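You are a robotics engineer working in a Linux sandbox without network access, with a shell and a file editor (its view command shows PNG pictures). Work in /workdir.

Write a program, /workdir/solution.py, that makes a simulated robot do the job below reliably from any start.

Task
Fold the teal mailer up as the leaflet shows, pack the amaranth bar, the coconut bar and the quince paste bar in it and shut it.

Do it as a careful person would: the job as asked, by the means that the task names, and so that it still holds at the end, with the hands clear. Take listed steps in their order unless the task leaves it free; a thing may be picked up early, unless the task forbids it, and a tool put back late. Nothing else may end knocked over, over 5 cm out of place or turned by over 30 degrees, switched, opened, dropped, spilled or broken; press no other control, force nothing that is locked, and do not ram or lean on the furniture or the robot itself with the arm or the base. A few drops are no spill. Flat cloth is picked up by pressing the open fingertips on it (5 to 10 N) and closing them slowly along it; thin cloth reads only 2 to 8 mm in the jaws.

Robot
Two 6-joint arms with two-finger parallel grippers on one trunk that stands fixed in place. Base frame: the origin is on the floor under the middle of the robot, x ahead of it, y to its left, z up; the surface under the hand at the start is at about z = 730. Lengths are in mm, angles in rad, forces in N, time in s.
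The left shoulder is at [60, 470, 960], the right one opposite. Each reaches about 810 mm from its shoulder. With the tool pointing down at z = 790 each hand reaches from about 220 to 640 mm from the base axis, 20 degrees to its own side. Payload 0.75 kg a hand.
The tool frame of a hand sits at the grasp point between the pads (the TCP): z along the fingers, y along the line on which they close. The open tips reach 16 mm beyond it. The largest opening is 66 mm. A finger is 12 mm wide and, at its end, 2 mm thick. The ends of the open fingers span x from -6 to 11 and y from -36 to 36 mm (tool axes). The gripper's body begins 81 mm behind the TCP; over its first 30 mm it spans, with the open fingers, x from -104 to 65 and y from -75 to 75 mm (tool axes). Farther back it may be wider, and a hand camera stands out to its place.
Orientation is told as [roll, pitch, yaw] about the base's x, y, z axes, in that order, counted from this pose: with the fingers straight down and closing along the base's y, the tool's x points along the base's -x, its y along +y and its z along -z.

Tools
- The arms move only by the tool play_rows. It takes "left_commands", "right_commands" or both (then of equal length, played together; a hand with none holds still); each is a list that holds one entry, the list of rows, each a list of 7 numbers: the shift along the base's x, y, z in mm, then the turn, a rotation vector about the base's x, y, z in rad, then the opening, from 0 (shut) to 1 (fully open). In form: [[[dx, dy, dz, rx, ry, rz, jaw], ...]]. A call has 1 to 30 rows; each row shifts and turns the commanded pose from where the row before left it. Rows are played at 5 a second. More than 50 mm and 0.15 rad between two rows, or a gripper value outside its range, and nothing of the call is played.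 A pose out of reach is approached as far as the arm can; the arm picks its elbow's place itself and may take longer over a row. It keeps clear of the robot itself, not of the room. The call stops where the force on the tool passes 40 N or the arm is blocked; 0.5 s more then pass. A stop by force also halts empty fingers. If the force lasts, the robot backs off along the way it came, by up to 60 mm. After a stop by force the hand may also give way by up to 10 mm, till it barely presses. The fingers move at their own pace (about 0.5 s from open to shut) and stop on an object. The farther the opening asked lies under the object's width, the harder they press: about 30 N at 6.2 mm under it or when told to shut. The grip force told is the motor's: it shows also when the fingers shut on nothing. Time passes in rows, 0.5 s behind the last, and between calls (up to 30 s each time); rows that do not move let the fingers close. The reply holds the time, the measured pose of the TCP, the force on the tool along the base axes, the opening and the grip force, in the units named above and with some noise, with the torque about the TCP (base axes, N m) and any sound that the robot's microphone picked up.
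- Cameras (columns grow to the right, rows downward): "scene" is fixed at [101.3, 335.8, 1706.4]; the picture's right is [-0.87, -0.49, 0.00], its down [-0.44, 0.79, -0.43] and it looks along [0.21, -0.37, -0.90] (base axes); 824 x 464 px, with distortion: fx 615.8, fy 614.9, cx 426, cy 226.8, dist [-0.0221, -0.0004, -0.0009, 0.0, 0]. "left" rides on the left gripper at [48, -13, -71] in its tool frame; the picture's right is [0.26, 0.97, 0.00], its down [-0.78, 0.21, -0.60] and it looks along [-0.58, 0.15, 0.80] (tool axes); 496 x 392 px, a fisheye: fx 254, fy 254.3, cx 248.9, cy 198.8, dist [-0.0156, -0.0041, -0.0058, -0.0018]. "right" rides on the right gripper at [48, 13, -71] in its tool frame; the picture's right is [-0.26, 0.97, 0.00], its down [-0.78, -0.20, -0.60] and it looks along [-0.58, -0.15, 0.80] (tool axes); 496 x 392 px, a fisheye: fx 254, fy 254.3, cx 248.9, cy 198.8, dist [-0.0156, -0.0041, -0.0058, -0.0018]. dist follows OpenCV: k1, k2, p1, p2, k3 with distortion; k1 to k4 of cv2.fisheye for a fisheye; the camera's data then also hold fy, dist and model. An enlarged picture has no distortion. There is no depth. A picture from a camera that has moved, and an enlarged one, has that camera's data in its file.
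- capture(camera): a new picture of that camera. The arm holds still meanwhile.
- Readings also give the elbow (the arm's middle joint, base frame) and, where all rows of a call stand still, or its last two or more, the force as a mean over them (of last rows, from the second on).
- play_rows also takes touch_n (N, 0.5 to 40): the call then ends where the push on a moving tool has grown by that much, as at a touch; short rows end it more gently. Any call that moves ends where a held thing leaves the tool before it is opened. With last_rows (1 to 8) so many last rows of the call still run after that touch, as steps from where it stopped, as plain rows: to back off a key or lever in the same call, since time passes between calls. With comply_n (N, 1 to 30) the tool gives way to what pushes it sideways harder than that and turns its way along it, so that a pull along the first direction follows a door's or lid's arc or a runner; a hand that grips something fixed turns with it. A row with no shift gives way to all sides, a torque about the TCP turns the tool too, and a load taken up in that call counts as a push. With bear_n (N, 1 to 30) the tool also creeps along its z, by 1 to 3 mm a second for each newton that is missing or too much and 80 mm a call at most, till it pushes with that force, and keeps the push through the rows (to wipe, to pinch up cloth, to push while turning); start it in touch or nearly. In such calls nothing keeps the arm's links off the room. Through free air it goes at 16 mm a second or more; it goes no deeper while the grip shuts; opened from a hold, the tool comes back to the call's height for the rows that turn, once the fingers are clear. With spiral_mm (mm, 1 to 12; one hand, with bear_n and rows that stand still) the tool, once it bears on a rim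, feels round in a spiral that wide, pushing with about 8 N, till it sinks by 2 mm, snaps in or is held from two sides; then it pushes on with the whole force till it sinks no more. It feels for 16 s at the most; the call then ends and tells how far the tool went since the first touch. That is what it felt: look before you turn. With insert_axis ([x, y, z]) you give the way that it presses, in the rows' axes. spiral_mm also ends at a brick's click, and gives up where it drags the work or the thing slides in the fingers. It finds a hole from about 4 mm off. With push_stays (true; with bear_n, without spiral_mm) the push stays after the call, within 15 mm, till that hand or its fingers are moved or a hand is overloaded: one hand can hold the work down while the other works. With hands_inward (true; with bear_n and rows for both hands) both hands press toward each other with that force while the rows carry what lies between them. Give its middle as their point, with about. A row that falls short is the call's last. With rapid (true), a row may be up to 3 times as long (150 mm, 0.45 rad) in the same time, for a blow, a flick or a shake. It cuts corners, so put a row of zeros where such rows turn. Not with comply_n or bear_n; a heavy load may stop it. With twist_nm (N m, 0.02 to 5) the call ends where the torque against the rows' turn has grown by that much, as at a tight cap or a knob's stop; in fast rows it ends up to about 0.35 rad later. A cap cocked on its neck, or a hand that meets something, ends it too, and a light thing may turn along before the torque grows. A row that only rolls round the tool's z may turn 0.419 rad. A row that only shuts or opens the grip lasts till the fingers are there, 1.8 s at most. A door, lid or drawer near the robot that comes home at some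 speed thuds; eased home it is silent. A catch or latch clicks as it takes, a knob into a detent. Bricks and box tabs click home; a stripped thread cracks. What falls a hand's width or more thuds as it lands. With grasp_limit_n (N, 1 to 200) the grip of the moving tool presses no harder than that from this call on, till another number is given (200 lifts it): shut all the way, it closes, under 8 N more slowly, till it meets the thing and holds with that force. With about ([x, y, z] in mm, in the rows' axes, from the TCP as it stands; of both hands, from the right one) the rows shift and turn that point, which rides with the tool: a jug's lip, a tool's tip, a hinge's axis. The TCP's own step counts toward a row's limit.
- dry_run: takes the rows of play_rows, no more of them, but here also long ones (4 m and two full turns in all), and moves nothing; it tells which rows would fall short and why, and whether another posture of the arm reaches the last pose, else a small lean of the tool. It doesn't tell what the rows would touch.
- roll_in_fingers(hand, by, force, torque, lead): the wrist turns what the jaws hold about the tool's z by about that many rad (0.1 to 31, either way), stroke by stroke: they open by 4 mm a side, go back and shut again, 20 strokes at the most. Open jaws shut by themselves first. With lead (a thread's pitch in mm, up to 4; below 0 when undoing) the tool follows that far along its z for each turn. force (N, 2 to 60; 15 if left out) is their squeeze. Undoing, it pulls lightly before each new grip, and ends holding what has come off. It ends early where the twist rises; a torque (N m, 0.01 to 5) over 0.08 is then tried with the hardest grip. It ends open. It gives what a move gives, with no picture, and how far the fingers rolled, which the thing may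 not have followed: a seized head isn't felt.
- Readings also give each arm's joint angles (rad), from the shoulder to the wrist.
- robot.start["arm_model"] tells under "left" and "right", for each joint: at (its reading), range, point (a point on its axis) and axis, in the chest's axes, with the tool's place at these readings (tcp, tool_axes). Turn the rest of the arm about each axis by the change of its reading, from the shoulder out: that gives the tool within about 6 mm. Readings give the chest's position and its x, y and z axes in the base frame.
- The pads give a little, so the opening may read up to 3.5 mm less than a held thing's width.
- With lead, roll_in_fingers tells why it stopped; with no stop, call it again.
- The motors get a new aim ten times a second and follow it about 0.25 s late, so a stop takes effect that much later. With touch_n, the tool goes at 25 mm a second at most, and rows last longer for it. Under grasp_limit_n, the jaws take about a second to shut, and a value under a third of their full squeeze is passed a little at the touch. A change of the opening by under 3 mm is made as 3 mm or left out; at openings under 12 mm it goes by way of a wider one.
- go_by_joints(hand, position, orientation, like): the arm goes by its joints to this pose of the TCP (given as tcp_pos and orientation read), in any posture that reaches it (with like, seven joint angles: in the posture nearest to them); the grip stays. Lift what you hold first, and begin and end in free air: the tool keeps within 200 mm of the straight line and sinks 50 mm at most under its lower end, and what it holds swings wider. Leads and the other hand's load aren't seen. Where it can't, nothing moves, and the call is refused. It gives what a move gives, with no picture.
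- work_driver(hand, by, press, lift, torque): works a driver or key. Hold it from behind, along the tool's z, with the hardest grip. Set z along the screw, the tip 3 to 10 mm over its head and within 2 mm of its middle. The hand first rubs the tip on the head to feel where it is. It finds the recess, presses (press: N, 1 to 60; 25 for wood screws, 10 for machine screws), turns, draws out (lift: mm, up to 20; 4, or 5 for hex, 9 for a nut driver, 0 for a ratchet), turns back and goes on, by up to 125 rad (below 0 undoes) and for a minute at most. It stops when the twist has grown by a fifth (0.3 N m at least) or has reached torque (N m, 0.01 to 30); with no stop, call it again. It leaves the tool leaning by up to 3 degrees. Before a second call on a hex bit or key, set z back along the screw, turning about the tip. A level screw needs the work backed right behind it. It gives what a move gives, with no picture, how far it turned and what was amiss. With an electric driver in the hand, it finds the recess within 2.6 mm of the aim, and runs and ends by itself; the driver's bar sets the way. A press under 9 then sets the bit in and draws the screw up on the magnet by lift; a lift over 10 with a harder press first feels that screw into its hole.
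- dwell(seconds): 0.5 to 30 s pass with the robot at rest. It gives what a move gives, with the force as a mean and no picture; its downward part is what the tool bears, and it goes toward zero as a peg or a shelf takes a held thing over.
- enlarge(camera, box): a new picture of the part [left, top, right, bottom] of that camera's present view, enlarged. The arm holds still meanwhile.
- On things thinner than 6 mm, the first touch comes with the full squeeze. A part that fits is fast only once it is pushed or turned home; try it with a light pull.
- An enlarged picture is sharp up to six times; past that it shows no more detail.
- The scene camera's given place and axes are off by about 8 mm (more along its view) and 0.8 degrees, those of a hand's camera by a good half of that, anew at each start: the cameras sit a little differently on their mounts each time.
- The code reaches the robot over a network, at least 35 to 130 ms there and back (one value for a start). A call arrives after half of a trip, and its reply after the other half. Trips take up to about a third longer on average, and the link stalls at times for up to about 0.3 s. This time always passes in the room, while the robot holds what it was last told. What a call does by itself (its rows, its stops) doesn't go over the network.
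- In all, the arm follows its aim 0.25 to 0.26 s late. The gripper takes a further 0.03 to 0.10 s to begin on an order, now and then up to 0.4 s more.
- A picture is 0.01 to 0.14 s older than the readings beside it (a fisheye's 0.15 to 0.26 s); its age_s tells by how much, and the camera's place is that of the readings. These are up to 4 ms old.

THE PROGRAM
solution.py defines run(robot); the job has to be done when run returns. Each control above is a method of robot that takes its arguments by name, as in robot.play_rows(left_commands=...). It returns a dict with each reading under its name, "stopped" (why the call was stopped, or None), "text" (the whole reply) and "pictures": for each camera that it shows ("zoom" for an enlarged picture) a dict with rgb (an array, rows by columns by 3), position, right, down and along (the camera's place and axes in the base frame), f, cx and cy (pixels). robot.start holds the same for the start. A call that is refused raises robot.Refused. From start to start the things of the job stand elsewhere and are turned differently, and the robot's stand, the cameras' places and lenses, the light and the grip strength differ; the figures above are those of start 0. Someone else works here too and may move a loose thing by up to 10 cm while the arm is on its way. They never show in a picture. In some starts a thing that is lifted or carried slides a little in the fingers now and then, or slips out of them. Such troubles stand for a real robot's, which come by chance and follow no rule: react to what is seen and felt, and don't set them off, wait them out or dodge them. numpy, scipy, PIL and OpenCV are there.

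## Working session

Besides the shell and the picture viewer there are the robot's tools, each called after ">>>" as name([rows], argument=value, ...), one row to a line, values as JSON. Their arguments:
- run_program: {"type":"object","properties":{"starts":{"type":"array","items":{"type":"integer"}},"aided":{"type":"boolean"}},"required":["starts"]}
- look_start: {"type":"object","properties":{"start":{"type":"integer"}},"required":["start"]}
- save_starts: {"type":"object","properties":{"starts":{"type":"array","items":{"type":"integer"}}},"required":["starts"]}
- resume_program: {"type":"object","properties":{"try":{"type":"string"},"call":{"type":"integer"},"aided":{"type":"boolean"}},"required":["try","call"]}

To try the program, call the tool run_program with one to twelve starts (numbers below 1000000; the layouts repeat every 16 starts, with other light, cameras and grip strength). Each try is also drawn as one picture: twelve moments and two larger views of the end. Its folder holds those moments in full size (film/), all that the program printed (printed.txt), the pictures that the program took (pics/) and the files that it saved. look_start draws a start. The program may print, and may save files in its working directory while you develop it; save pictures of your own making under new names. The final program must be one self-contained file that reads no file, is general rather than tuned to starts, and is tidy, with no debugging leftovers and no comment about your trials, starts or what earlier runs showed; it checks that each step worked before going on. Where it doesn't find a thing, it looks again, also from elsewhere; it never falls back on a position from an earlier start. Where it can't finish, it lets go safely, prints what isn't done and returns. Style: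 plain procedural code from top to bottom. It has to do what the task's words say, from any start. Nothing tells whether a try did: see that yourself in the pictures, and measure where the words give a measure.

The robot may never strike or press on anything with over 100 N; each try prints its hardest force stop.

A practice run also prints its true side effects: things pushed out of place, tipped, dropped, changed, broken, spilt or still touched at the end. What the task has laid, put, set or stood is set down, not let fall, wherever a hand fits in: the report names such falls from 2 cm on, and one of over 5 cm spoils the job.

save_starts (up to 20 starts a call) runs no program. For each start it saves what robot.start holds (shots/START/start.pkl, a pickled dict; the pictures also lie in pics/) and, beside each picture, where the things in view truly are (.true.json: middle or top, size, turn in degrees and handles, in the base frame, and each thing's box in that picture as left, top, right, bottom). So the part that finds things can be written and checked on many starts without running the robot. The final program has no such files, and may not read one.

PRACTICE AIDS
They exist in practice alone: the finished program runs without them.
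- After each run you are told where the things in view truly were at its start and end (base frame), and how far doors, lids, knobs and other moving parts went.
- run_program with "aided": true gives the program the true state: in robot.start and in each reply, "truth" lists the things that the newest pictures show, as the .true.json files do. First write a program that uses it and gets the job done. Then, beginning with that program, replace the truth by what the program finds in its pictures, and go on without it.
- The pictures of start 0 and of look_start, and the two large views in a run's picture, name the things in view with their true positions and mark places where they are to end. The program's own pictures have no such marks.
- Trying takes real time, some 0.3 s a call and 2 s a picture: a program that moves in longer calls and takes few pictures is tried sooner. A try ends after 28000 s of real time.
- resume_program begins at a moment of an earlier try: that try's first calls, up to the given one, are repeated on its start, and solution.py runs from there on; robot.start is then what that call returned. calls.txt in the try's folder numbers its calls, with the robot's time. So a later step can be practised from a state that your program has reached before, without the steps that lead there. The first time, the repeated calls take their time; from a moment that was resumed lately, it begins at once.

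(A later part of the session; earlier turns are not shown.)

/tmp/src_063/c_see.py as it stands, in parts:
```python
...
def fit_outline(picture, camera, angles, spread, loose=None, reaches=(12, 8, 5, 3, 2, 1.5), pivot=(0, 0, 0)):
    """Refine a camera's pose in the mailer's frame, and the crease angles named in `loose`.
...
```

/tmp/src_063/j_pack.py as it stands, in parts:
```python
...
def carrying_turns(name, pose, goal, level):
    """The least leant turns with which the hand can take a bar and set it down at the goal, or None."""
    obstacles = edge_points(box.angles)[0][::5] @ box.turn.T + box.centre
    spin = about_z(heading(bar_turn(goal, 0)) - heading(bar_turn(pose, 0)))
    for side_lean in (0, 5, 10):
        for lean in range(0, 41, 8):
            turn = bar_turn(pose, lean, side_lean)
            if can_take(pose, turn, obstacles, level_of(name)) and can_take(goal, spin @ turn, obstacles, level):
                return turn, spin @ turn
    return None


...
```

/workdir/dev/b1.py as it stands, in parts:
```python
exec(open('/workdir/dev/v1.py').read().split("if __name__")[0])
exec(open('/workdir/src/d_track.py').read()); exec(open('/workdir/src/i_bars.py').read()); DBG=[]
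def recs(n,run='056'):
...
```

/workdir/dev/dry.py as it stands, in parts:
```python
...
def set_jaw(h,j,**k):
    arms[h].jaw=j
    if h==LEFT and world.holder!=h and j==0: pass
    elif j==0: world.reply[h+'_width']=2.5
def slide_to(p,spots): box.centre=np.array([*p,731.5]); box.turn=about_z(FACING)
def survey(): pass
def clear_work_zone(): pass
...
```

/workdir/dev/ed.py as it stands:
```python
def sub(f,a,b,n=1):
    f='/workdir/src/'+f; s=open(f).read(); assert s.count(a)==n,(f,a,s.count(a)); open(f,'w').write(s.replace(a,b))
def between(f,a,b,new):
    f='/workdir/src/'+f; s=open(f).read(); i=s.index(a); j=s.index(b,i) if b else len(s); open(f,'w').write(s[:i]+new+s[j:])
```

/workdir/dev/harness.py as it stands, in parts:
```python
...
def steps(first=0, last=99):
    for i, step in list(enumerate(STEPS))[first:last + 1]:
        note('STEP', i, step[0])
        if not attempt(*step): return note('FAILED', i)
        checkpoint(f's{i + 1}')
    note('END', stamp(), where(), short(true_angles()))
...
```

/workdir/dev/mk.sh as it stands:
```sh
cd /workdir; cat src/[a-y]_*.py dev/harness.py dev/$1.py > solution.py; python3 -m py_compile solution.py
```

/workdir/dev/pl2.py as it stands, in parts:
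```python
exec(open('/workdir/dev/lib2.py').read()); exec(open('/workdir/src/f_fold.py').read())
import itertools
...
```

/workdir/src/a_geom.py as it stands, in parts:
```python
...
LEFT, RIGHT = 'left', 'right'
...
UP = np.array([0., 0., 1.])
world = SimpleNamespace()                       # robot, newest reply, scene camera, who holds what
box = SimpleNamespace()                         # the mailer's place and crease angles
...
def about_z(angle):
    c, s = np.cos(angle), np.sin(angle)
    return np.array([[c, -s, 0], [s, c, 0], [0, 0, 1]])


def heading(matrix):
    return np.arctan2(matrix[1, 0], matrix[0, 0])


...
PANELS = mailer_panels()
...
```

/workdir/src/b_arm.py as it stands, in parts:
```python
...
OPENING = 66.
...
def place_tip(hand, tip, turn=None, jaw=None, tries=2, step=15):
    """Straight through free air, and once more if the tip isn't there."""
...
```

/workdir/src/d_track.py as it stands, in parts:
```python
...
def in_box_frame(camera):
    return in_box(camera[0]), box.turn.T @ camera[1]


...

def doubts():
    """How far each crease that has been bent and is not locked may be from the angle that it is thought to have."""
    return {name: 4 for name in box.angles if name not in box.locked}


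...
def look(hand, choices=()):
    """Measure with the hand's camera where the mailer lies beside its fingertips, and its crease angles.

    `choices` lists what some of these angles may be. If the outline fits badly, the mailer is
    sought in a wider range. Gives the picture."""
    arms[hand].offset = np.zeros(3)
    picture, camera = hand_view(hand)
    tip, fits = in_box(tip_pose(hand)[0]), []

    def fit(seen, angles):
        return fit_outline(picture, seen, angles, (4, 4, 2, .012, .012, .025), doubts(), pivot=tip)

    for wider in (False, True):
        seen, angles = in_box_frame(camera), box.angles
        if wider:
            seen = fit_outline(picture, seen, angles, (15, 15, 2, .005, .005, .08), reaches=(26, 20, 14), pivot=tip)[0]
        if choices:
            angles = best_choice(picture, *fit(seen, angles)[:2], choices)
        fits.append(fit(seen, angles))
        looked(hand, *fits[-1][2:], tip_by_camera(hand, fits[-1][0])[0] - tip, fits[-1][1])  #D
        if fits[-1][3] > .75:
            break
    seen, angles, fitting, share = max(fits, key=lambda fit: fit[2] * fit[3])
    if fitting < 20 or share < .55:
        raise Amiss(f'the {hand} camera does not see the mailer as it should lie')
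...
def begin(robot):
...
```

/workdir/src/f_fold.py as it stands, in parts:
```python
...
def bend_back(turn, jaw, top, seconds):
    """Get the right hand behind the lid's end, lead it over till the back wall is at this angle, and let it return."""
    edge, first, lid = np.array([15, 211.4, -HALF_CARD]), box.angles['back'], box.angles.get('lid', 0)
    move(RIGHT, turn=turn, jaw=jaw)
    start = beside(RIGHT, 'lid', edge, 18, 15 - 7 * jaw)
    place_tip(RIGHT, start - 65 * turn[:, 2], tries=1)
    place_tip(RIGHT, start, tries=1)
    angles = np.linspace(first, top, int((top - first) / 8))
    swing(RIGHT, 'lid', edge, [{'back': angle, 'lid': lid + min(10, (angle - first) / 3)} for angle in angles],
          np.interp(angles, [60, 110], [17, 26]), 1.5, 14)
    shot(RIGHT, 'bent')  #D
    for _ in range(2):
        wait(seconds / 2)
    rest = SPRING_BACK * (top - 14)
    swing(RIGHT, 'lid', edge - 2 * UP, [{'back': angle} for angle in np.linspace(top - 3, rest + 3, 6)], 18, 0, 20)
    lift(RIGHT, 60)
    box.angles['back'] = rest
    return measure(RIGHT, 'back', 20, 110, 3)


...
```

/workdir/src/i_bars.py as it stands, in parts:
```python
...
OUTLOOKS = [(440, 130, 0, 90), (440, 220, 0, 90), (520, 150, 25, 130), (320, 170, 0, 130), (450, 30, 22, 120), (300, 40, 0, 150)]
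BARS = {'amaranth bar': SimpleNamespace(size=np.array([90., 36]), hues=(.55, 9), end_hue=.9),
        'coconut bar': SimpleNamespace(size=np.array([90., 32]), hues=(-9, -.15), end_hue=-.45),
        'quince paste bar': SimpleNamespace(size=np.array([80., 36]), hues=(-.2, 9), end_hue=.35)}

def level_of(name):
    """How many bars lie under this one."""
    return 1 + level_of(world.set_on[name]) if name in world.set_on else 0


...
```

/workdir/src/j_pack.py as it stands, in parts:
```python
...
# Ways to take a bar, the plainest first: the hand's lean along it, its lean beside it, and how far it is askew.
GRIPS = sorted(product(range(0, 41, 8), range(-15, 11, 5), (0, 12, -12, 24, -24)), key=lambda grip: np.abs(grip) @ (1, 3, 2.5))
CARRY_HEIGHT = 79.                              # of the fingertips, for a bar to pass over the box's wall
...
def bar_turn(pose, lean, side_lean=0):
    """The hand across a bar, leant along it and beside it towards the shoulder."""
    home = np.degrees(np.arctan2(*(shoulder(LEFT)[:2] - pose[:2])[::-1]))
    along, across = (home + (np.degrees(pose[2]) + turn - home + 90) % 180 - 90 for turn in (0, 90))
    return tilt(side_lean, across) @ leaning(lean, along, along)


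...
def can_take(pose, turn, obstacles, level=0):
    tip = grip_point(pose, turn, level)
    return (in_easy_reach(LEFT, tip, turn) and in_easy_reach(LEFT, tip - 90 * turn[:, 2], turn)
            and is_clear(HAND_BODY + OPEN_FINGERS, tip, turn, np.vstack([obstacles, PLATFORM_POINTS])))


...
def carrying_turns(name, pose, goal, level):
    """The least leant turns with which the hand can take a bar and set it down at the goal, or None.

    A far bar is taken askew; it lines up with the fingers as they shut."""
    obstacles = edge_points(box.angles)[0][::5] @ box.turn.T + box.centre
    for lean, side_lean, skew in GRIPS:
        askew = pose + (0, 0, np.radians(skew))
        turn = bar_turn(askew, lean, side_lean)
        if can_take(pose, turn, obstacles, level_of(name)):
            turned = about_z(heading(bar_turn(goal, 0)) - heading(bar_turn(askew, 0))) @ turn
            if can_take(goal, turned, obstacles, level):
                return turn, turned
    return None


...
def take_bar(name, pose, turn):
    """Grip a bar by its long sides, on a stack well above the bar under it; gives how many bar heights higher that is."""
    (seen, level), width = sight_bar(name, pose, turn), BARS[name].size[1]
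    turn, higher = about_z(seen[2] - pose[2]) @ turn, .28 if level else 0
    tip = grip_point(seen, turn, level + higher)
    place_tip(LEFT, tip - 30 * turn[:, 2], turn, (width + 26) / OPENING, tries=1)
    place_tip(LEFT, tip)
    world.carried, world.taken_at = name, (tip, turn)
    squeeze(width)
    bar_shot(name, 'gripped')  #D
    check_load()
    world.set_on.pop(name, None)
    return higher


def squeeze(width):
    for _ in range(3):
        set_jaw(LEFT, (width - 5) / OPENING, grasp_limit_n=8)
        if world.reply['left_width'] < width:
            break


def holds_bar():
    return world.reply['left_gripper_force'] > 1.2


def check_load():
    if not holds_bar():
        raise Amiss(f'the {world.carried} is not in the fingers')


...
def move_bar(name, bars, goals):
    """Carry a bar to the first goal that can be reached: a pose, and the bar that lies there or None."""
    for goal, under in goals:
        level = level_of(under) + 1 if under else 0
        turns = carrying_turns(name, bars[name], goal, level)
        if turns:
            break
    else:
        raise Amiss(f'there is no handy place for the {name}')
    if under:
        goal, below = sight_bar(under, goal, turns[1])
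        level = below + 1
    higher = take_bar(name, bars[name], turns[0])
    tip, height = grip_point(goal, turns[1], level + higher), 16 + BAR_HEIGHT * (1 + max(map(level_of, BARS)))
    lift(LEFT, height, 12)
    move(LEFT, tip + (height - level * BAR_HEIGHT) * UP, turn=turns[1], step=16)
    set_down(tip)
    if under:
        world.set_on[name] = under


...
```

```bash
cd /workdir; python3 - <<'E'
exec(open('/workdir/dev/ed.py').read())
sub('f_fold.py',"""    box.angles['back'] = rest
""","""    box.angles.update(back=rest, lid=max(lid, (top - 100) / 5))
""")
sub('d_track.py','''def doubts():
    """How far each crease that has been bent and is not locked may be from the angle that it is thought to have."""
    return {name: 4 for name in box.angles if name not in box.locked}
''','''def doubts(spread=4):
    """How far each crease that has been bent and is not locked may be from the angle that it is thought to have."""
    return {name: spread for name in PANELS if name in box.angles and name not in box.locked}
''')
sub('d_track.py',"""    for wider in (False, True):
        seen, angles = in_box_frame(camera), box.angles
        if wider:
            seen = fit_outline(picture, seen, angles, (15, 15, 2, .005, .005, .08), reaches=(26, 20, 14), pivot=tip)[0]
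""","""    for far, loose in ((0, 0), (15, .1), (6, 12)):
        seen, angles = in_box_frame(camera), box.angles
        if far:
            seen, angles = fit_outline(picture, seen, angles, (far, far, 2, .005, .005, far / 200), doubts(loose),
                                       reaches=(26, 20, 14), pivot=tip)[:2]
""")
sub('d_track.py',"""If the outline fits badly, the mailer is
    sought in a wider range. Gives the picture.""","""If the outline fits badly, the mailer and
    then its creases are sought in a wider range. Gives the picture.""")
sub('i_bars.py',"hues=(.55, 9), end_hue=.9)","grip=8, hues=(.55, 9), end_hue=.9)")
sub('i_bars.py',"hues=(-9, -.15), end_hue=-.45)","grip=8, hues=(-9, -.15), end_hue=-.45)")
sub('i_bars.py',"hues=(-.2, 9), end_hue=.35)","grip=4.5, hues=(-.2, 9), end_hue=.35)")
sub('j_pack.py',"range(-15, 11, 5)","range(-10, 11, 5)")
sub('j_pack.py','''or None.

    A far bar is taken askew; it lines up with the fingers as they shut."""''','''or None."""''')
sub('j_pack.py',"""        askew = pose + (0, 0, np.radians(skew))
        turn = bar_turn(askew, lean, side_lean)
        if can_take(pose, turn, obstacles, level_of(name)):
            turned = about_z(heading(bar_turn(goal, 0)) - heading(bar_turn(askew, 0))) @ turn
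""","""        askew = pose + (0, 0, np.radians(skew))
        turn = bar_turn(askew, lean, side_lean)
        if can_take(pose, turn, obstacles, level_of(name)):
            turned = about_z(heading(bar_turn(goal, 0)) - heading(bar_turn(askew, 0)) + np.radians(skew) / 2) @ turn
""")
sub('j_pack.py',"""    place_tip(LEFT, tip)
    world.carried, world.taken_at = name, (tip, turn)
    squeeze(width)
""","""    place_tip(LEFT, tip + 4 * UP, tries=1)
    set_jaw(LEFT, (width + 12) / OPENING)       # leant sideways, a wide open finger would stand on the table
    place_tip(LEFT, tip)
    world.carried, world.taken_at = name, (tip, turn)
    set_jaw(LEFT, 0, grasp_limit_n=BARS[name].grip)
""")
between('j_pack.py',"def squeeze(width):","def check_load","""def holds_bar():
    return world.reply['left_gripper_force'] > 1.2 and world.reply['left_width'] > BARS[world.carried].size[1] - 10


""")
E
grep -n "GRIPS\b" src/*.py; python3 dev/pk.py 5 | cut -c1-200 | sed -n '3p;9,11p;15p'
```

```text
src/j_pack.py:44:GRIPS = sorted(product(range(0, 41, 8), range(-10, 11, 5), (0, 12, -12, 24, -24)), key=lambda grip: np.abs(grip) @ (1, 3, 2.5))
src/j_pack.py:100:    for lean, side_lean, skew in GRIPS:
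2  a(0,s0,k0)>540,176,90 c(0,s0,k0)>476,176,90 [] | a(14,s0,k0) c(14,s0,k0) q(26,s10,k0)>614,136,161 q(18,s0,k0) 0.6s
8  q(26,s10,k12)>550,201,-178 a(0,s0,k0)>468,172,90 c(24,s0,k0)>658,200,-180 [] | a(14,s0,k0) q(14,s0,k0) c(24,s0,k0) 0.6s
9  a(19,s10,k0)>509,127,87 c(0,s0,k0)>509,127,87 ['c/a'] | c(22,s0,k0) a(22,s0,k0) q(41,s10,k0)>606,115,142 q(20,s0,k0) 0.6s
10  a(16,s0,k0)>521,148,180 c(0,s0,k0)>521,148,180 ['c/a'] | c(14,s0,k0) a(14,s0,k0) q(40,s5,k12)>619,140,167 q(20,s0,k0) 0.6s
14  a(16,s0,k0)>603,134,160 c(17,s5,k0)>604,133,161 ['a/q', 'c/a'] | c(16,s0,k0) a(16,s0,k0) q(16,s0,k0) 0.4s
```

```bash
cd /workdir; python3 - <<'E'
exec(open('/workdir/dev/ed.py').read())
sub('j_pack.py','''at the goal, or None."""''','''at the goal, or None.

    A bar that is taken askew lines up with the fingers about half way."""''')
E
cat > dev/g1.py <<'E'
MAXAMISS = 5
def body(robot):
    begin(robot)
    steps()
E
sh dev/mk.sh g1; S=17 python3 dev/dry.py | grep -E '!!|Error|^(19|20|21)' | cut -c1-200
```

```text
!! 19 pack the first bar [0 0 0] the coconut bar is not in the fingers ['pack_bar:1891', 'take_next_bar:1865']
!! 19 pack the first bar [10 -8  4] the coconut bar is not in the fingers ['pack_bar:1891', 'take_next_bar:1865']
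!! 19 pack the first bar [10  8 -4] the coconut bar is not in the fingers ['pack_bar:1891', 'take_next_bar:1865']
!! 19 pack the first bar [-10   8   4] the coconut bar is not in the fingers ['pack_bar:1891', 'take_next_bar:1865']
!! 19 pack the first bar [-10  -8  -4] the coconut bar is not in the fingers ['pack_bar:1891', 'take_next_bar:1865']
```

```bash
cd /workdir; sed -i 's/^def survey(): pass/def survey(): pass\ndef holds_bar(): return True/' dev/dry.py; S=17 python3 dev/dry.py | grep -E '!!|Error|^(19|20|21)' | cut -c1-200
```

```text
(no output)
```

>>> run_program(starts=[64,65,66,69,72,89,74,140,78,71], aided=true)

```text
start 64: the program ran to its end; ended at 1218 s after 624 calls; force stops 0; side effects: none; picture: runs/068_start64/film.png
truly, at the start (base frame, mm): teal mailer middle [243.0, -29.0, 731.0], turned -93.0 degrees; amaranth bar middle [468.0, 235.0, 738.0], turned 36.0 degrees; teal mailer inside top [247.0, -29.0, 733.0], turned -93.0 degrees; coconut bar middle [345.0, 233.0, 738.0], turned -76.0 degrees; quince paste bar middle [437.0, 145.0, 738.0], turned -8.0 degrees; teal mailer back wall middle [324.0, -34.0, 731.0], turned to -0.0 degrees (shut 90.0, open 0.0); teal mailer left inner wall middle [253.0, 148.0, 731.0], turned to -0.0 degrees (shut 90.0, open 0.0); teal mailer left back ear middle [328.0, 69.0, 731.0], turned to 0.0 degrees (shut 90.0, open 0.0); teal mailer left wall top middle [251.0, 116.0, 731.0], turned to -0.0 degrees (shut 90.0, open 0.0); teal mailer lid middle [404.0, -38.0, 731.0], turned to -0.0 degrees (shut 90.0, open 0.0); teal mailer right back ear middle [317.0, -136.0, 731.0], turned to 0.0 degrees (shut 90.0, open 0.0); teal mailer left outer wall middle [249.0, 84.0,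 731.0], turned to -0.0 degrees (shut 90.0, open 0.0); teal mailer right outer wall middle [237.0, -142.0, 731.0], turned to -0.0 degrees (shut 90.0, open 0.0); teal mailer front wall middle [163.0, -25.0, 731.0], turned to -0.0 degrees (shut 90.0, open 0.0); teal mailer left lid wing middle [409.0, 55.0, 731.0], turned to 0.0 degrees (shut 90.0, open 0.0); teal mailer right lid wing middle [399.0, -131.0, 731.0], turned to 0.0 degrees (shut 90.0, open 0.0)
truly, at the end (base frame, mm): teal mailer middle [384.0, -28.0, 732.0], turned -89.0 degrees; amaranth bar middle [382.0, -29.0, 773.0], turned -89.0 degrees; teal mailer inside top [388.0, -28.0, 733.0], turned -89.0 degrees; coconut bar middle [380.0, -21.0, 741.0], turned -89.0 degrees; quince paste bar middle [382.0, -24.0, 757.0], turned -89.0 degrees; folded t-shirt middle [333.0, -385.0, 761.0], turned -89.0 degrees; folded t-shirt middle [325.0, -393.0, 740.0], turned -91.0 degrees; teal mailer right wall top middle [386.0, -108.0, 791.0], turned to 83.2 degrees (shut 90.0, open 0.0); teal mailer left wall top middle [382.0, 52.0, 790.0], turned to 94.9 degrees (shut 90.0, open 0.0); teal mailer right outer wall middle [386.0, -112.0, 761.0], turned to 89.6 degrees (shut 90.0, open 0.0); teal mailer right front ear middle [356.0, -109.0, 760.0], turned to 89.4 degrees (shut 90.0, open 0.0); teal mailer right inner wall middle [386.0, -104.0, 763.0], turned to 96.0 degrees (shut 90.0, open 0.0); teal mailer left outer wall middle [382.0, 55.0, 761.0], turned to 89.6 degrees (shut 90.0, open 0.0); teal mailer right lid wing middle [387.0, -98.0, 767.0], turned to 96.3 degrees (shut 90.0, open 0.0); teal mailer left front ear middle [353.0, 51.0, 760.0], turned to 89.4 degrees (shut 90.0, open 0.0); teal mailer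 right back ear middle [414.0, -108.0, 759.0], turned to 89.5 degrees (shut 90.0, open 0.0)
truly, parts that move: teal mailer back wall turns from 90 (shut) to 0 (open) degrees: -0 at the start, -0 to 93.5 on the way, 91.2 at the end; teal mailer left inner wall turns from 90 (shut) to 0 (open) degrees: -0 at the start, -0 to 101.5 on the way, 84.4 at the end; teal mailer left back ear turns from 90 (shut) to 0 (open) degrees: 0 at the start, -7.9 to 152.6 on the way, 89.4 at the end; teal mailer left wall top turns from 90 (shut) to 0 (open) degrees: -0 at the start, -0.1 to 94.9 on the way, 94.9 at the end; teal mailer lid turns from 90 (shut) to 0 (open) degrees: -0 at the start, -82.7 to 91.4 on the way, 91.3 at the end; teal mailer right back ear turns from 90 (shut) to 0 (open) degrees: 0 at the start, -1.2 to 145.2 on the way, 89.5 at the end; teal mailer left outer wall turns from 90 (shut) to 0 (open) degrees: -0 at the start, -0 to 90.5 on the way, 89.6 at the end; teal mailer right outer wall turns from 90 (shut) to 0 (open) degrees: -0 at the start, -0 to 90.4 on the way, 89.6 at the end
make room on the table: the quince paste bar is not in the fingers
fold the right wing: the right wing does not stay folded

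start 65: the program ran to its end; ended at 1202 s after 626 calls; force stops 0; side effects: none; picture: runs/068_start65/film.png
truly, at the start (base frame, mm): teal mailer middle [412.0, -172.0, 731.0], turned -144.0 degrees; amaranth bar middle [414.0, 87.0, 738.0], turned -7.0 degrees; teal mailer inside top [414.0, -175.0, 733.0], turned -144.0 degrees; coconut bar middle [298.0, 120.0, 738.0], turned 11.0 degrees; quince paste bar middle [559.0, 105.0, 738.0], turned -37.0 degrees; teal mailer right outer wall middle [320.0, -238.0, 731.0], turned to -0.0 degrees (shut 90.0, open 0.0); teal mailer front wall middle [365.0, -106.0, 731.0], turned to 0.0 degrees (shut 90.0, open 0.0); teal mailer right front ear middle [282.0, -167.0, 731.0], turned to -0.0 degrees (shut 90.0, open 0.0); teal mailer right wall top middle [294.0, -257.0, 731.0], turned to -0.0 degrees (shut 90.0, open 0.0); teal mailer back wall middle [459.0, -238.0, 731.0], turned to -0.0 degrees (shut 90.0, open 0.0); teal mailer right back ear middle [375.0, -296.0, 731.0], turned to 0.0 degrees (shut 90.0, open 0.0); teal mailer right inner wall middle [268.0, -276.0, 731.0], turned to -0.0 degrees (shut 90.0, open 0.0); teal mailer left outer wall middle [504.0, -106.0, 731.0], turned to -0.0 degrees (shut 90.0, open 0.0); teal mailer left front ear middle [448.0, -47.0, 731.0], turned to -0.0 degrees (shut 90.0, open 0.0); teal mailer left back ear middle [542.0, -176.0, 731.0], turned to 0.0 degrees (shut 90.0, open 0.0); teal mailer lid middle [506.0, -302.0, 731.0], turned to -0.0 degrees (shut 90.0, open 0.0)
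truly, at the end (base frame, mm): teal mailer middle [381.0, -31.0, 731.0], turned -89.0 degrees; amaranth bar middle [378.0, -35.0, 741.0], turned -90.0 degrees; teal mailer inside top [385.0, -31.0, 733.0], turned -89.0 degrees; coconut bar middle [379.0, -33.0, 757.0], turned -89.0 degrees; quince paste bar middle [377.0, -29.0, 773.0], turned -90.0 degrees; folded t-shirt middle [383.0, -485.0, 761.0], turned -89.0 degrees; teal mailer right wall top middle [382.0, -111.0, 791.0], turned to 80.8 degrees (shut 90.0, open 0.0); teal mailer left wall top middle [380.0, 49.0, 790.0], turned to 90.9 degrees (shut 90.0, open 0.0); folded t-shirt middle [375.0, -493.0, 740.0], turned -91.0 degrees; teal mailer right outer wall middle [382.0, -114.0, 761.0], turned to 89.6 degrees (shut 90.0, open 0.0); teal mailer left outer wall middle [380.0, 53.0, 761.0], turned to 89.5 degrees (shut 90.0, open 0.0); teal mailer right front ear middle [352.0, -111.0, 760.0], turned to 89.4 degrees (shut 90.0, open 0.0); teal mailer left front ear middle [351.0, 49.0, 760.0], turned to 89.4 degrees (shut 90.0, open 0.0); teal mailer right inner wall middle [382.0, -107.0, 763.0], turned to 98.4 degrees (shut 90.0, open 0.0); teal mailer left inner wall middle [380.0, 46.0, 762.0], turned to 88.4 degrees (shut 90.0, open 0.0); teal mailer right lid wing middle [383.0, -102.0, 767.0], turned to 93.4 degrees (shut 90.0, open 0.0)
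truly, parts that move: teal mailer right outer wall turns from 90 (shut) to 0 (open) degrees: -0 at the start, -0 to 90.5 on the way, 89.6 at the end; teal mailer front wall turns from 90 (shut) to 0 (open) degrees: 0 at the start, 0 to 139.6 on the way, 89.2 at the end; teal mailer right front ear turns from 90 (shut) to 0 (open) degrees: -0 at the start, -9.9 to 154.7 on the way, 89.4 at the end; teal mailer right wall top turns from 90 (shut) to 0 (open) degrees: -0 at the start, -0.1 to 98.4 on the way, 80.8 at the end; teal mailer back wall turns from 90 (shut) to 0 (open) degrees: -0 at the start, -0 to 94.1 on the way, 91.2 at the end; teal mailer right back ear turns from 90 (shut) to 0 (open) degrees: 0 at the start, -1.2 to 149.8 on the way, 89.4 at the end; teal mailer right inner wall turns from 90 (shut) to 0 (open) degrees: -0 at the start, -0 to 109.5 on the way, 98.4 at the end; teal mailer left outer wall turns from 90 (shut) to 0 (open) degrees: -0 at the start, -0 to 90.5 on the way, 89.5 at the end

start 66: the program ran to its end; ended at 880 s after 415 calls; force stops 0; side effects: gift box front is still touched; picture: runs/068_start66/film.png
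truly, at the start (base frame, mm): teal mailer middle [337.0, -115.0, 731.0], turned -56.0 degrees; amaranth bar middle [429.0, 137.0, 738.0], turned 8.0 degrees; teal mailer inside top [340.0, -113.0, 733.0], turned -56.0 degrees; coconut bar middle [301.0, 150.0, 738.0], turned 9.0 degrees; quince paste bar middle [605.0, 141.0, 738.0], turned -95.0 degrees; teal mailer left lid wing middle [418.0, 52.0, 731.0], turned to 0.0 degrees (shut 90.0, open 0.0); teal mailer left back ear middle [346.0, 14.0, 731.0], turned to 0.0 degrees (shut 90.0, open 0.0); teal mailer left inner wall middle [237.0, 33.0, 731.0], turned to -0.0 degrees (shut 90.0, open 0.0); teal mailer left wall top middle [255.0, 6.0, 731.0], turned to -0.0 degrees (shut 90.0, open 0.0); teal mailer lid middle [470.0, -26.0, 731.0], turned to -0.0 degrees (shut 90.0, open 0.0); teal mailer tuck flap middle [533.0, 17.0, 731.0], turned to -0.0 degrees (shut 90.0, open 0.0); teal mailer left outer wall middle [274.0, -21.0, 731.0], turned to -0.0 degrees (shut 90.0, open 0.0); teal mailer front wall middle [270.0, -160.0, 731.0], turned to 0.0 degrees (shut 90.0, open 0.0); teal mailer back wall middle [404.0, -70.0, 731.0], turned to -0.0 degrees (shut 90.0, open 0.0); teal mailer right outer wall middle [400.0, -209.0, 731.0], turned to -0.0 degrees (shut 90.0, open 0.0); teal mailer left front ear middle [213.0, -74.0, 731.0], turned to -0.0 degrees (shut 90.0, open 0.0)
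truly, at the end (base frame, mm): teal mailer middle [363.0, -69.0, 732.0], turned -88.0 degrees; amaranth bar middle [536.0, 178.0, 738.0], turned -89.0 degrees; teal mailer inside top [367.0, -69.0, 733.0], turned -88.0 degrees; coconut bar middle [444.0, 206.0, 738.0], turned 0.0 degrees; quince paste bar middle [605.0, 141.0, 738.0], turned -95.0 degrees; teal mailer front wall middle [309.0, -71.0, 761.0], turned to 85.5 degrees (shut 90.0, open 0.0); teal mailer right front ear middle [335.0, -151.0, 761.0], turned to 87.9 degrees (shut 90.0, open 0.0); teal mailer tuck flap middle [445.0, -66.0, 896.0], turned to 70.4 degrees (shut 90.0, open 0.0); teal mailer right outer wall middle [367.0, -182.0, 732.0], turned to 0.3 degrees (shut 90.0, open 0.0); teal mailer right back ear middle [408.0, -148.0, 766.0], turned to 87.9 degrees (shut 90.0, open 0.0); teal mailer lid middle [452.0, -66.0, 833.0], turned to 7.2 degrees (shut 90.0, open 0.0); teal mailer left lid wing middle [449.0, 28.0, 834.0], turned to 0.1 degrees (shut 90.0, open 0.0); teal mailer left front ear middle [329.0, 10.0, 761.0], turned to 90.3 degrees (shut 90.0, open 0.0); teal mailer right wall top middle [368.0, -215.0, 732.0], turned to -0.1 degrees (shut 90.0, open 0.0); teal mailer back wall middle [426.0, -67.0, 759.0], turned to 66.4 degrees (shut 90.0, open 0.0); teal mailer right inner wall middle [369.0, -247.0, 732.0], turned to 0.0 degrees (shut 90.0, open 0.0)
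truly, parts that move: teal mailer left lid wing turns from 90 (shut) to 0 (open) degrees: 0 at the start, 0 to 0.1 on the way, 0.1 at the end; teal mailer left back ear turns from 90 (shut) to 0 (open) degrees: 0 at the start, -7.7 to 154.3 on the way, 92.2 at the end; teal mailer left inner wall turns from 90 (shut) to 0 (open) degrees: -0 at the start, -0 to 35 on the way, 14.3 at the end; teal mailer left wall top turns from 90 (shut) to 0 (open) degrees: -0 at the start, -0.1 to 15 on the way, 3.1 at the end; teal mailer lid turns from 90 (shut) to 0 (open) degrees: -0 at the start, -0.7 to 24.3 on the way, 7.2 at the end; teal mailer tuck flap turns from 90 (shut) to 0 (open) degrees: -0 at the start, -0 to 137.8 on the way, 70.4 at the end; teal mailer left outer wall turns from 90 (shut) to 0 (open) degrees: -0 at the start, -0 to 90.5 on the way, 38.2 at the end; teal mailer front wall turns from 90 (shut) to 0 (open) degrees: 0 at the start, 0 to 138.9 on the way, 85.5 at the end
make room on the table: the coconut bar is not in the fingers
lean the lid clear of the right side: the lid does not stay back
lean the lid clear of the right side: a place is out of the left arm's reach
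lean the lid clear of the right side: a place is out of the left arm's reach
lean the lid clear of the right side: a place is out of the left arm's reach
lean the lid clear of the right side: a place is out of the left arm's reach

start 69: the program ran to its end; ended at 1181 s after 598 calls; force stops 0; side effects: none; picture: runs/068_start69/film.png
truly, at the start (base frame, mm): teal mailer middle [339.0, -106.0, 731.0], turned -55.0 degrees; amaranth bar middle [634.0, 163.0, 738.0], turned -57.0 degrees; teal mailer inside top [342.0, -104.0, 733.0], turned -55.0 degrees; coconut bar middle [284.0, 167.0, 738.0], turned 32.0 degrees; quince paste bar middle [518.0, 150.0, 738.0], turned -32.0 degrees; teal mailer left back ear middle [346.0, 24.0, 731.0], turned to 0.0 degrees (shut 90.0, open 0.0); teal mailer left lid wing middle [417.0, 62.0, 731.0], turned to 0.0 degrees (shut 90.0, open 0.0); teal mailer left outer wall middle [274.0, -13.0, 731.0], turned to -0.0 degrees (shut 90.0, open 0.0); teal mailer left front ear middle [215.0, -67.0, 731.0], turned to -0.0 degrees (shut 90.0, open 0.0); teal mailer left inner wall middle [237.0, 40.0, 731.0], turned to -0.0 degrees (shut 90.0, open 0.0); teal mailer front wall middle [272.0, -152.0, 731.0], turned to 0.0 degrees (shut 90.0, open 0.0); teal mailer left wall top middle [255.0, 14.0, 731.0], turned to -0.0 degrees (shut 90.0, open 0.0); teal mailer back wall middle [405.0, -60.0, 731.0], turned to -0.0 degrees (shut 90.0, open 0.0); teal mailer right front ear middle [332.0, -235.0, 731.0], turned to -0.0 degrees (shut 90.0, open 0.0); teal mailer right outer wall middle [403.0, -199.0, 731.0], turned to -0.0 degrees (shut 90.0, open 0.0); teal mailer lid middle [470.0, -14.0, 731.0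], turned to -0.0 degrees (shut 90.0, open 0.0)
truly, at the end (base frame, mm): teal mailer middle [372.0, -32.0, 732.0], turned -89.0 degrees; amaranth bar middle [370.0, -36.0, 772.0], turned -89.0 degrees; teal mailer inside top [376.0, -32.0, 733.0], turned -89.0 degrees; coconut bar middle [370.0, -32.0, 756.0], turned -89.0 degrees; quince paste bar middle [371.0, -35.0, 741.0], turned -89.0 degrees; folded t-shirt middle [383.0, -435.0, 761.0], turned -89.0 degrees; folded t-shirt middle [375.0, -443.0, 740.0], turned -91.0 degrees; teal mailer right wall top middle [373.0, -113.0, 791.0], turned to 82.3 degrees (shut 90.0, open 0.0); teal mailer left wall top middle [371.0, 48.0, 790.0], turned to 94.8 degrees (shut 90.0, open 0.0); teal mailer right outer wall middle [373.0, -116.0, 761.0], turned to 89.6 degrees (shut 90.0, open 0.0); teal mailer left outer wall middle [371.0, 51.0, 761.0], turned to 89.6 degrees (shut 90.0, open 0.0); teal mailer right front ear middle [343.0, -113.0, 760.0], turned to 89.4 degrees (shut 90.0, open 0.0); teal mailer right inner wall middle [373.0, -109.0, 763.0], turned to 96.9 degrees (shut 90.0, open 0.0); teal mailer left front ear middle [341.0, 47.0, 760.0], turned to 89.4 degrees (shut 90.0, open 0.0); teal mailer right lid wing middle [374.0, -102.0, 767.0], turned to 95.7 degrees (shut 90.0, open 0.0); teal mailer left lid wing middle [372.0, 39.0, 767.0], turned to 92.1 degrees (shut 90.0, open 0.0)
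truly, parts that move: teal mailer left back ear turns from 90 (shut) to 0 (open) degrees: 0 at the start, -9.4 to 154.2 on the way, 89.4 at the end; teal mailer left lid wing turns from 90 (shut) to 0 (open) degrees: 0 at the start, 0 to 154.2 on the way, 92.1 at the end; teal mailer left outer wall turns from 90 (shut) to 0 (open) degrees: -0 at the start, -0 to 90.5 on the way, 89.6 at the end; teal mailer left front ear turns from 90 (shut) to 0 (open) degrees: -0 at the start, -8.1 to 151.5 on the way, 89.4 at the end; teal mailer left inner wall turns from 90 (shut) to 0 (open) degrees: -0 at the start, -0 to 108.9 on the way, 84.4 at the end; teal mailer front wall turns from 90 (shut) to 0 (open) degrees: 0 at the start, 0 to 138.7 on the way, 89.2 at the end; teal mailer left wall top turns from 90 (shut) to 0 (open) degrees: -0 at the start, -0.1 to 95.1 on the way, 94.8 at the end; teal mailer back wall turns from 90 (shut) to 0 (open) degrees: -0 at the start, -0 to 94.5 on the way, 91.2 at the end
fold the left wing: the left wing does not stay folded

start 72: the program ran to its end; ended at 1549 s after 762 calls; force stops 1, the hardest at 40 N; side effects: gift box left roll is still touched; picture: runs/068_start72/film.png
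truly, at the start (base frame, mm): teal mailer middle [353.0, -95.0, 731.0], turned -106.0 degrees; amaranth bar middle [435.0, 161.0, 738.0], turned -10.0 degrees; teal mailer inside top [357.0, -96.0, 733.0], turned -106.0 degrees; coconut bar middle [302.0, 189.0, 738.0], turned 3.0 degrees; quince paste bar middle [572.0, 83.0, 738.0], turned -107.0 degrees; teal mailer left inner wall middle [401.0, 76.0, 731.0], turned to -0.0 degrees (shut 90.0, open 0.0); teal mailer left wall top middle [393.0, 45.0, 731.0], turned to -0.0 degrees (shut 90.0, open 0.0); teal mailer front wall middle [276.0, -74.0, 731.0], turned to 0.0 degrees (shut 90.0, open 0.0); teal mailer left outer wall middle [384.0, 14.0, 731.0], turned to -0.0 degrees (shut 90.0, open 0.0); teal mailer left front ear middle [304.0, 25.0, 731.0], turned to -0.0 degrees (shut 90.0, open 0.0); teal mailer right outer wall middle [323.0, -204.0, 731.0], turned to -0.0 degrees (shut 90.0, open 0.0); teal mailer back wall middle [432.0, -117.0, 731.0], turned to -0.0 degrees (shut 90.0, open 0.0); teal mailer right front ear middle [249.0, -173.0, 731.0], turned to -0.0 degrees (shut 90.0, open 0.0); teal mailer right back ear middle [403.0, -215.0, 731.0], turned to 0.0 degrees (shut 90.0, open 0.0); teal mailer right wall top middle [314.0, -236.0, 731.0], turned to -0.0 degrees (shut 90.0, open 0.0); teal mailer left back ear middle [458.0, -18.0, 731.0], turned to 0.0 degrees (shut 90.0, open 0.0)
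truly, at the end (base frame, mm): teal mailer middle [380.0, -34.0, 731.0], turned -87.0 degrees; amaranth bar middle [377.0, -36.0, 757.0], turned -88.0 degrees; coconut bar middle [377.0, -34.0, 741.0], turned -87.0 degrees; quince paste bar middle [623.0, 200.0, 738.0], turned 3.0 degrees; teal mailer left wall top middle [376.0, 46.0, 791.0], turned to 86.3 degrees (shut 90.0, open 0.0); teal mailer left lid wing middle [374.0, 38.0, 804.0], turned to 89.9 degrees (shut 90.0, open 0.0); teal mailer left outer wall middle [376.0, 49.0, 761.0], turned to 89.5 degrees (shut 90.0, open 0.0); teal mailer left inner wall middle [376.0, 42.0, 762.0], turned to 92.9 degrees (shut 90.0, open 0.0); teal mailer tuck flap middle [331.0, -37.0, 837.0], turned to 73.7 degrees (shut 90.0, open 0.0); teal mailer left front ear middle [347.0, 44.0, 759.0], turned to 89.4 degrees (shut 90.0, open 0.0); teal mailer lid middle [391.0, -34.0, 821.0], turned to 51.1 degrees (shut 90.0, open 0.0); teal mailer back wall middle [431.0, -32.0, 761.0], turned to 90.9 degrees (shut 90.0, open 0.0); teal mailer front wall middle [329.0, -37.0, 761.0], turned to 90.7 degrees (shut 90.0, open 0.0); teal mailer right lid wing middle [381.0, -105.0, 805.0], turned to 94.6 degrees (shut 90.0, open 0.0); teal mailer right wall top middle [384.0, -114.0, 791.0], turned to 86.8 degrees (shut 90.0, open 0.0); teal mailer right front ear middle [355.0, -116.0, 759.0], turned to 89.5 degrees (shut 90.0, open 0.0)
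truly, parts that move: teal mailer left inner wall turns from 90 (shut) to 0 (open) degrees: -0 at the start, -0 to 109.3 on the way, 92.9 at the end; teal mailer left wall top turns from 90 (shut) to 0 (open) degrees: -0 at the start, -0.1 to 95.9 on the way, 86.3 at the end; teal mailer front wall turns from 90 (shut) to 0 (open) degrees: 0 at the start, 0 to 139 on the way, 90.7 at the end; teal mailer left outer wall turns from 90 (shut) to 0 (open) degrees: -0 at the start, -0 to 90.5 on the way, 89.5 at the end; teal mailer left front ear turns from 90 (shut) to 0 (open) degrees: -0 at the start, -8.7 to 142.7 on the way, 89.4 at the end; teal mailer right outer wall turns from 90 (shut) to 0 (open) degrees: -0 at the start, -0.1 to 90.4 on the way, 89.5 at the end; teal mailer back wall turns from 90 (shut) to 0 (open) degrees: -0 at the start, -0 to 94.7 on the way, 90.9 at the end; teal mailer right front ear turns from 90 (shut) to 0 (open) degrees: -0 at the start, -8.7 to 150.2 on the way, 89.5 at the end
raise the front: a move was cut short (stopped in row 5 (right hand): the force on the tool passed its limit at 40 N (the readings are from after the stop); the commanded pose is now the measured one)
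fold the right wing: the right wing does not stay folded
shut the lid: the lid does not stay shut
shut the lid: the lid does not stay shut
shut the lid: the lid does not stay shut
shut the lid: the lid does not stay shut

start 89: the program ran to its end; ended at 1431 s after 735 calls; force stops 0; side effects: none; picture: runs/068_start89/film.png
truly, at the start (base frame, mm): teal mailer middle [394.0, -193.0, 731.0], turned -84.0 degrees; amaranth bar middle [535.0, 47.0, 738.0], turned 80.0 degrees; teal mailer inside top [398.0, -193.0, 733.0], turned -84.0 degrees; coconut bar middle [418.0, 49.0, 738.0], turned -9.0 degrees; quince paste bar middle [642.0, 87.0, 738.0], turned 117.0 degrees; teal mailer left inner wall middle [375.0, -16.0, 731.0], turned to -0.0 degrees (shut 90.0, open 0.0); teal mailer left wall top middle [378.0, -48.0, 731.0], turned to -0.0 degrees (shut 90.0, open 0.0); teal mailer left outer wall middle [382.0, -81.0, 731.0], turned to -0.0 degrees (shut 90.0, open 0.0); teal mailer front wall middle [314.0, -202.0, 731.0], turned to 0.0 degrees (shut 90.0, open 0.0); teal mailer left front ear middle [304.0, -100.0, 731.0], turned to -0.0 degrees (shut 90.0, open 0.0); teal mailer right front ear middle [325.0, -304.0, 731.0], turned to -0.0 degrees (shut 90.0, open 0.0); teal mailer right outer wall middle [406.0, -306.0, 731.0], turned to -0.0 degrees (shut 90.0, open 0.0); teal mailer left back ear middle [462.0, -83.0, 731.0], turned to 0.0 degrees (shut 90.0, open 0.0); teal mailer back wall middle [474.0, -185.0, 731.0], turned to -0.0 degrees (shut 90.0, open 0.0); teal mailer right wall top middle [409.0, -338.0, 731.0], turned to -0.0 degrees (shut 90.0, open 0.0); teal mailer right back ear middle [484.0, -287.0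, 731.0], turned to 0.0 degrees (shut 90.0, open 0.0)
truly, at the end (base frame, mm): teal mailer middle [371.0, -28.0, 731.0], turned -87.0 degrees; amaranth bar middle [368.0, -31.0, 741.0], turned 94.0 degrees; teal mailer inside top [375.0, -28.0, 733.0], turned -87.0 degrees; coconut bar middle [366.0, -21.0, 757.0], turned -87.0 degrees; quince paste bar middle [371.0, -23.0, 773.0], turned 93.0 degrees; folded t-shirt middle [431.0, -470.0, 757.0], turned -87.0 degrees; teal mailer right wall top middle [376.0, -109.0, 791.0], turned to 78.9 degrees (shut 90.0, open 0.0); teal mailer left wall top middle [367.0, 52.0, 791.0], turned to 83.3 degrees (shut 90.0, open 0.0); teal mailer right outer wall middle [376.0, -112.0, 761.0], turned to 89.6 degrees (shut 90.0, open 0.0); teal mailer left outer wall middle [367.0, 55.0, 761.0], turned to 89.6 degrees (shut 90.0, open 0.0); teal mailer right front ear middle [346.0, -110.0, 760.0], turned to 89.5 degrees (shut 90.0, open 0.0); teal mailer right inner wall middle [375.0, -105.0, 763.0], turned to 100.3 degrees (shut 90.0, open 0.0); teal mailer left inner wall middle [367.0, 48.0, 763.0], turned to 96.0 degrees (shut 90.0, open 0.0); teal mailer left front ear middle [338.0, 50.0, 760.0], turned to 89.4 degrees (shut 90.0, open 0.0); teal mailer left lid wing middle [369.0, 43.0, 767.0], turned to 92.3 degrees (shut 90.0, open 0.0); teal mailer right lid wing middle [376.0, -98.0, 767.0], turned to 95.2 degrees (shut 90.0, open 0.0)
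truly, parts that move: teal mailer left inner wall turns from 90 (shut) to 0 (open) degrees: -0 at the start, -0 to 109.2 on the way, 96 at the end; teal mailer left wall top turns from 90 (shut) to 0 (open) degrees: -0 at the start, -0.1 to 94.1 on the way, 83.3 at the end; teal mailer left outer wall turns from 90 (shut) to 0 (open) degrees: -0 at the start, -0 to 90.5 on the way, 89.6 at the end; teal mailer front wall turns from 90 (shut) to 0 (open) degrees: 0 at the start, 0 to 139.8 on the way, 89.2 at the end; teal mailer left front ear turns from 90 (shut) to 0 (open) degrees: -0 at the start, -10.4 to 142.7 on the way, 89.4 at the end; teal mailer right front ear turns from 90 (shut) to 0 (open) degrees: -0 at the start, -10.4 to 148 on the way, 89.5 at the end; teal mailer right outer wall turns from 90 (shut) to 0 (open) degrees: -0 at the start, -0 to 90.4 on the way, 89.6 at the end; teal mailer left back ear turns from 90 (shut) to 0 (open) degrees: 0 at the start, -8.5 to 154 on the way, 89.4 at the end
fold the right wing: the right wing does not stay folded
fold the left wing: the left wing does not stay folded
shut the lid: a place is out of the right arm's reach

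start 74: the program ran to its end; ended at 913 s after 466 calls; force stops 0; side effects: gift box right side is still touched; gift box right inner is still touched; picture: runs/068_start74/film.png
truly, at the start (base frame, mm): teal mailer middle [424.0, -62.0, 731.0], turned 160.0 degrees; amaranth bar middle [550.0, 112.0, 738.0], turned -71.0 degrees; teal mailer inside top [423.0, -66.0, 733.0], turned 160.0 degrees; coconut bar middle [402.0, 129.0, 738.0], turned 141.0 degrees; quince paste bar middle [631.0, 82.0, 738.0], turned 107.0 degrees; teal mailer right back ear middle [301.0, -102.0, 731.0], turned to 0.0 degrees (shut 90.0, open 0.0); teal mailer back wall middle [397.0, -138.0, 731.0], turned to -0.0 degrees (shut 90.0, open 0.0); teal mailer right lid wing middle [281.0, -181.0, 731.0], turned to 0.0 degrees (shut 90.0, open 0.0); teal mailer right outer wall middle [318.0, -23.0, 731.0], turned to -0.0 degrees (shut 90.0, open 0.0); teal mailer lid middle [369.0, -213.0, 731.0], turned to -0.0 degrees (shut 90.0, open 0.0); teal mailer right wall top middle [288.0, -12.0, 731.0], turned to -0.0 degrees (shut 90.0, open 0.0); teal mailer right inner wall middle [258.0, -1.0, 731.0], turned to -0.0 degrees (shut 90.0, open 0.0); teal mailer right front ear middle [356.0, 48.0, 731.0], turned to -0.0 degrees (shut 90.0, open 0.0); teal mailer left back ear middle [493.0, -172.0, 731.0], turned to 0.0 degrees (shut 90.0, open 0.0); teal mailer tuck flap middle [343.0, -284.0, 731.0], turned to -0.0 degrees (shut 90.0, open 0.0); teal mailer front wall middle [452.0, 14.0, 731.0], turned to 0.0 degrees (shut 90.0, open 0.0)
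truly, at the end (base frame, mm): teal mailer middle [357.0, -389.0, 920.0], turned 94.0 degrees; amaranth bar middle [514.0, 150.0, 738.0], turned 1.0 degrees; teal mailer inside top [353.0, -389.0, 919.0], turned 94.0 degrees; coconut bar middle [514.0, 148.0, 754.0], turned -179.0 degrees; quince paste bar middle [631.0, 82.0, 738.0], turned 107.0 degrees; teal mailer right inner wall middle [337.0, -323.0, 964.0], turned to 104.3 degrees (shut 90.0, open 0.0); teal mailer right outer wall middle [338.0, -314.0, 963.0], turned to 89.6 degrees (shut 90.0, open 0.0); teal mailer right wall top middle [324.0, -324.0, 989.0], turned to 71.0 degrees (shut 90.0, open 0.0); teal mailer front wall middle [390.0, -398.0, 969.0], turned to 88.8 degrees (shut 90.0, open 0.0); teal mailer right lid wing middle [252.0, -320.0, 1008.0], turned to 0.1 degrees (shut 90.0, open 0.0); teal mailer back wall middle [297.0, -394.0, 921.0], turned to 88.6 degrees (shut 90.0, open 0.0); teal mailer lid middle [258.0, -411.0, 988.0], turned to -1.6 degrees (shut 90.0, open 0.0); teal mailer left inner wall middle [348.0, -470.0, 930.0], turned to 95.0 degrees (shut 90.0, open 0.0); teal mailer left front ear middle [375.0, -475.0, 941.0], turned to 89.4 degrees (shut 90.0, open 0.0); teal mailer left wall top middle [335.0, -480.0, 954.0], turned to 84.3 degrees (shut 90.0, open 0.0); teal mailer left outer wall middle [349.0, -477.0, 928.0], turned to 89.5 degrees (shut 90.0, open 0.0)
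truly, parts that move: teal mailer right back ear turns from 90 (shut) to 0 (open) degrees: 0 at the start, -1.2 to 145.5 on the way, 89.4 at the end; teal mailer back wall turns from 90 (shut) to 0 (open) degrees: -0 at the start, -0 to 94.5 on the way, 88.6 at the end; teal mailer right lid wing turns from 90 (shut) to 0 (open) degrees: 0 at the start, 0 to 0.1 on the way, 0.1 at the end; teal mailer right outer wall turns from 90 (shut) to 0 (open) degrees: -0 at the start, -0 to 90.4 on the way, 89.6 at the end; teal mailer lid turns from 90 (shut) to 0 (open) degrees: -0 at the start, -17.3 to 24.5 on the way, -1.6 at the end; teal mailer right wall top turns from 90 (shut) to 0 (open) degrees: -0 at the start, -0.5 to 98.4 on the way, 71 at the end; teal mailer right inner wall turns from 90 (shut) to 0 (open) degrees: -0 at the start, -0 to 119.6 on the way, 104.3 at the end; teal mailer right front ear turns from 90 (shut) to 0 (open) degrees: -0 at the start, -8.3 to 143.9 on the way, 89.4 at the end
roll the right side over: a move was cut short (stopped in row 2 (right hand): the held thing left the tool; the commanded pose is now the measured one)
roll the right side over: a move was cut short (stopped in row 7 (right hand): the held thing left the tool; the commanded pose is now the measured one)
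roll the right side over: the left camera does not see the mailer as it should lie
roll the right side over: a move was cut short (out of reach)
roll the right side over: a move was cut short (out of reach)

start 140: the program ran to its end; ended at 1312 s after 655 calls; force stops 0; side effects: none; picture: runs/068_start140/film.png
truly, at the start (base frame, mm): teal mailer middle [313.0, -87.0, 731.0], turned -76.0 degrees; amaranth bar middle [416.0, 150.0, 738.0], turned 25.0 degrees; teal mailer inside top [317.0, -86.0, 733.0], turned -76.0 degrees; coconut bar middle [271.0, 211.0, 738.0], turned -177.0 degrees; quince paste bar middle [523.0, 119.0, 738.0], turned -54.0 degrees; teal mailer back wall middle [392.0, -67.0, 731.0], turned to -0.0 degrees (shut 90.0, open 0.0); teal mailer right back ear middle [415.0, -167.0, 731.0], turned to 0.0 degrees (shut 90.0, open 0.0); teal mailer left back ear middle [365.0, 31.0, 731.0], turned to 0.0 degrees (shut 90.0, open 0.0); teal mailer right outer wall middle [341.0, -197.0, 731.0], turned to -0.0 degrees (shut 90.0, open 0.0); teal mailer front wall middle [235.0, -107.0, 731.0], turned to 0.0 degrees (shut 90.0, open 0.0); teal mailer left outer wall middle [286.0, 22.0, 731.0], turned to -0.0 degrees (shut 90.0, open 0.0); teal mailer lid middle [469.0, -48.0, 731.0], turned to -0.0 degrees (shut 90.0, open 0.0); teal mailer left inner wall middle [270.0, 85.0, 731.0], turned to -0.0 degrees (shut 90.0, open 0.0); teal mailer right wall top middle [349.0, -229.0, 731.0], turned to -0.0 degrees (shut 90.0, open 0.0); teal mailer left wall top middle [278.0, 54.0, 731.0], turned to -0.0 degrees (shut 90.0, open 0.0); teal mailer right lid wing middle [492.0, -139.0, 731.0], turned to 0.0 degrees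 (shut 90.0, open 0.0)
truly, at the end (base frame, mm): teal mailer middle [378.0, -31.0, 731.0], turned -89.0 degrees; amaranth bar middle [378.0, -33.0, 773.0], turned -89.0 degrees; coconut bar middle [376.0, -31.0, 741.0], turned 91.0 degrees; quince paste bar middle [375.0, -29.0, 757.0], turned -89.0 degrees; teal mailer left lid wing middle [379.0, 40.0, 815.0], turned to 91.0 degrees (shut 90.0, open 0.0); teal mailer left wall top middle [377.0, 49.0, 791.0], turned to 84.1 degrees (shut 90.0, open 0.0); teal mailer left outer wall middle [377.0, 52.0, 761.0], turned to 89.6 degrees (shut 90.0, open 0.0); teal mailer left inner wall middle [377.0, 45.0, 763.0], turned to 95.1 degrees (shut 90.0, open 0.0); teal mailer left front ear middle [348.0, 48.0, 759.0], turned to 89.5 degrees (shut 90.0, open 0.0); teal mailer lid middle [397.0, -31.0, 829.0], turned to 39.0 degrees (shut 90.0, open 0.0); teal mailer tuck flap middle [341.0, -32.0, 856.0], turned to 76.3 degrees (shut 90.0, open 0.0); teal mailer back wall middle [429.0, -31.0, 761.0], turned to 90.8 degrees (shut 90.0, open 0.0); teal mailer front wall middle [327.0, -32.0, 761.0], turned to 90.6 degrees (shut 90.0, open 0.0); teal mailer right lid wing middle [381.0, -99.0, 816.0], turned to 100.1 degrees (shut 90.0, open 0.0); folded t-shirt middle [330.0, -385.0, 761.0], turned -87.0 degrees; teal mailer right wall top middle [379.0, -112.0, 791.0], turned to 81.6 degrees (shut 90.0, open 0.0)
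truly, parts that move: teal mailer back wall turns from 90 (shut) to 0 (open) degrees: -0 at the start, -0 to 94.3 on the way, 90.8 at the end; teal mailer right back ear turns from 90 (shut) to 0 (open) degrees: 0 at the start, -1.2 to 149.2 on the way, 89.5 at the end; teal mailer left back ear turns from 90 (shut) to 0 (open) degrees: 0 at the start, -7.5 to 157.5 on the way, 89.7 at the end; teal mailer right outer wall turns from 90 (shut) to 0 (open) degrees: -0 at the start, -0 to 90.4 on the way, 89.6 at the end; teal mailer front wall turns from 90 (shut) to 0 (open) degrees: 0 at the start, 0 to 138.2 on the way, 90.6 at the end; teal mailer left outer wall turns from 90 (shut) to 0 (open) degrees: -0 at the start, -0 to 90.5 on the way, 89.6 at the end; teal mailer lid turns from 90 (shut) to 0 (open) degrees: -0 at the start, -81.9 to 71.6 on the way, 39 at the end; teal mailer left inner wall turns from 90 (shut) to 0 (open) degrees: -0 at the start, -0 to 109.6 on the way, 95.1 at the end
shut the lid: a move was cut short (stopped in row 5 (right hand): the held thing left the tool; the commanded pose is now the measured one)
shut the lid: the left camera does not see the mailer as it should lie
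shut the lid: the left camera does not see the mailer as it should lie
shut the lid: the left camera does not see the mailer as it should lie
shut the lid: the left camera does not see the mailer as it should lie

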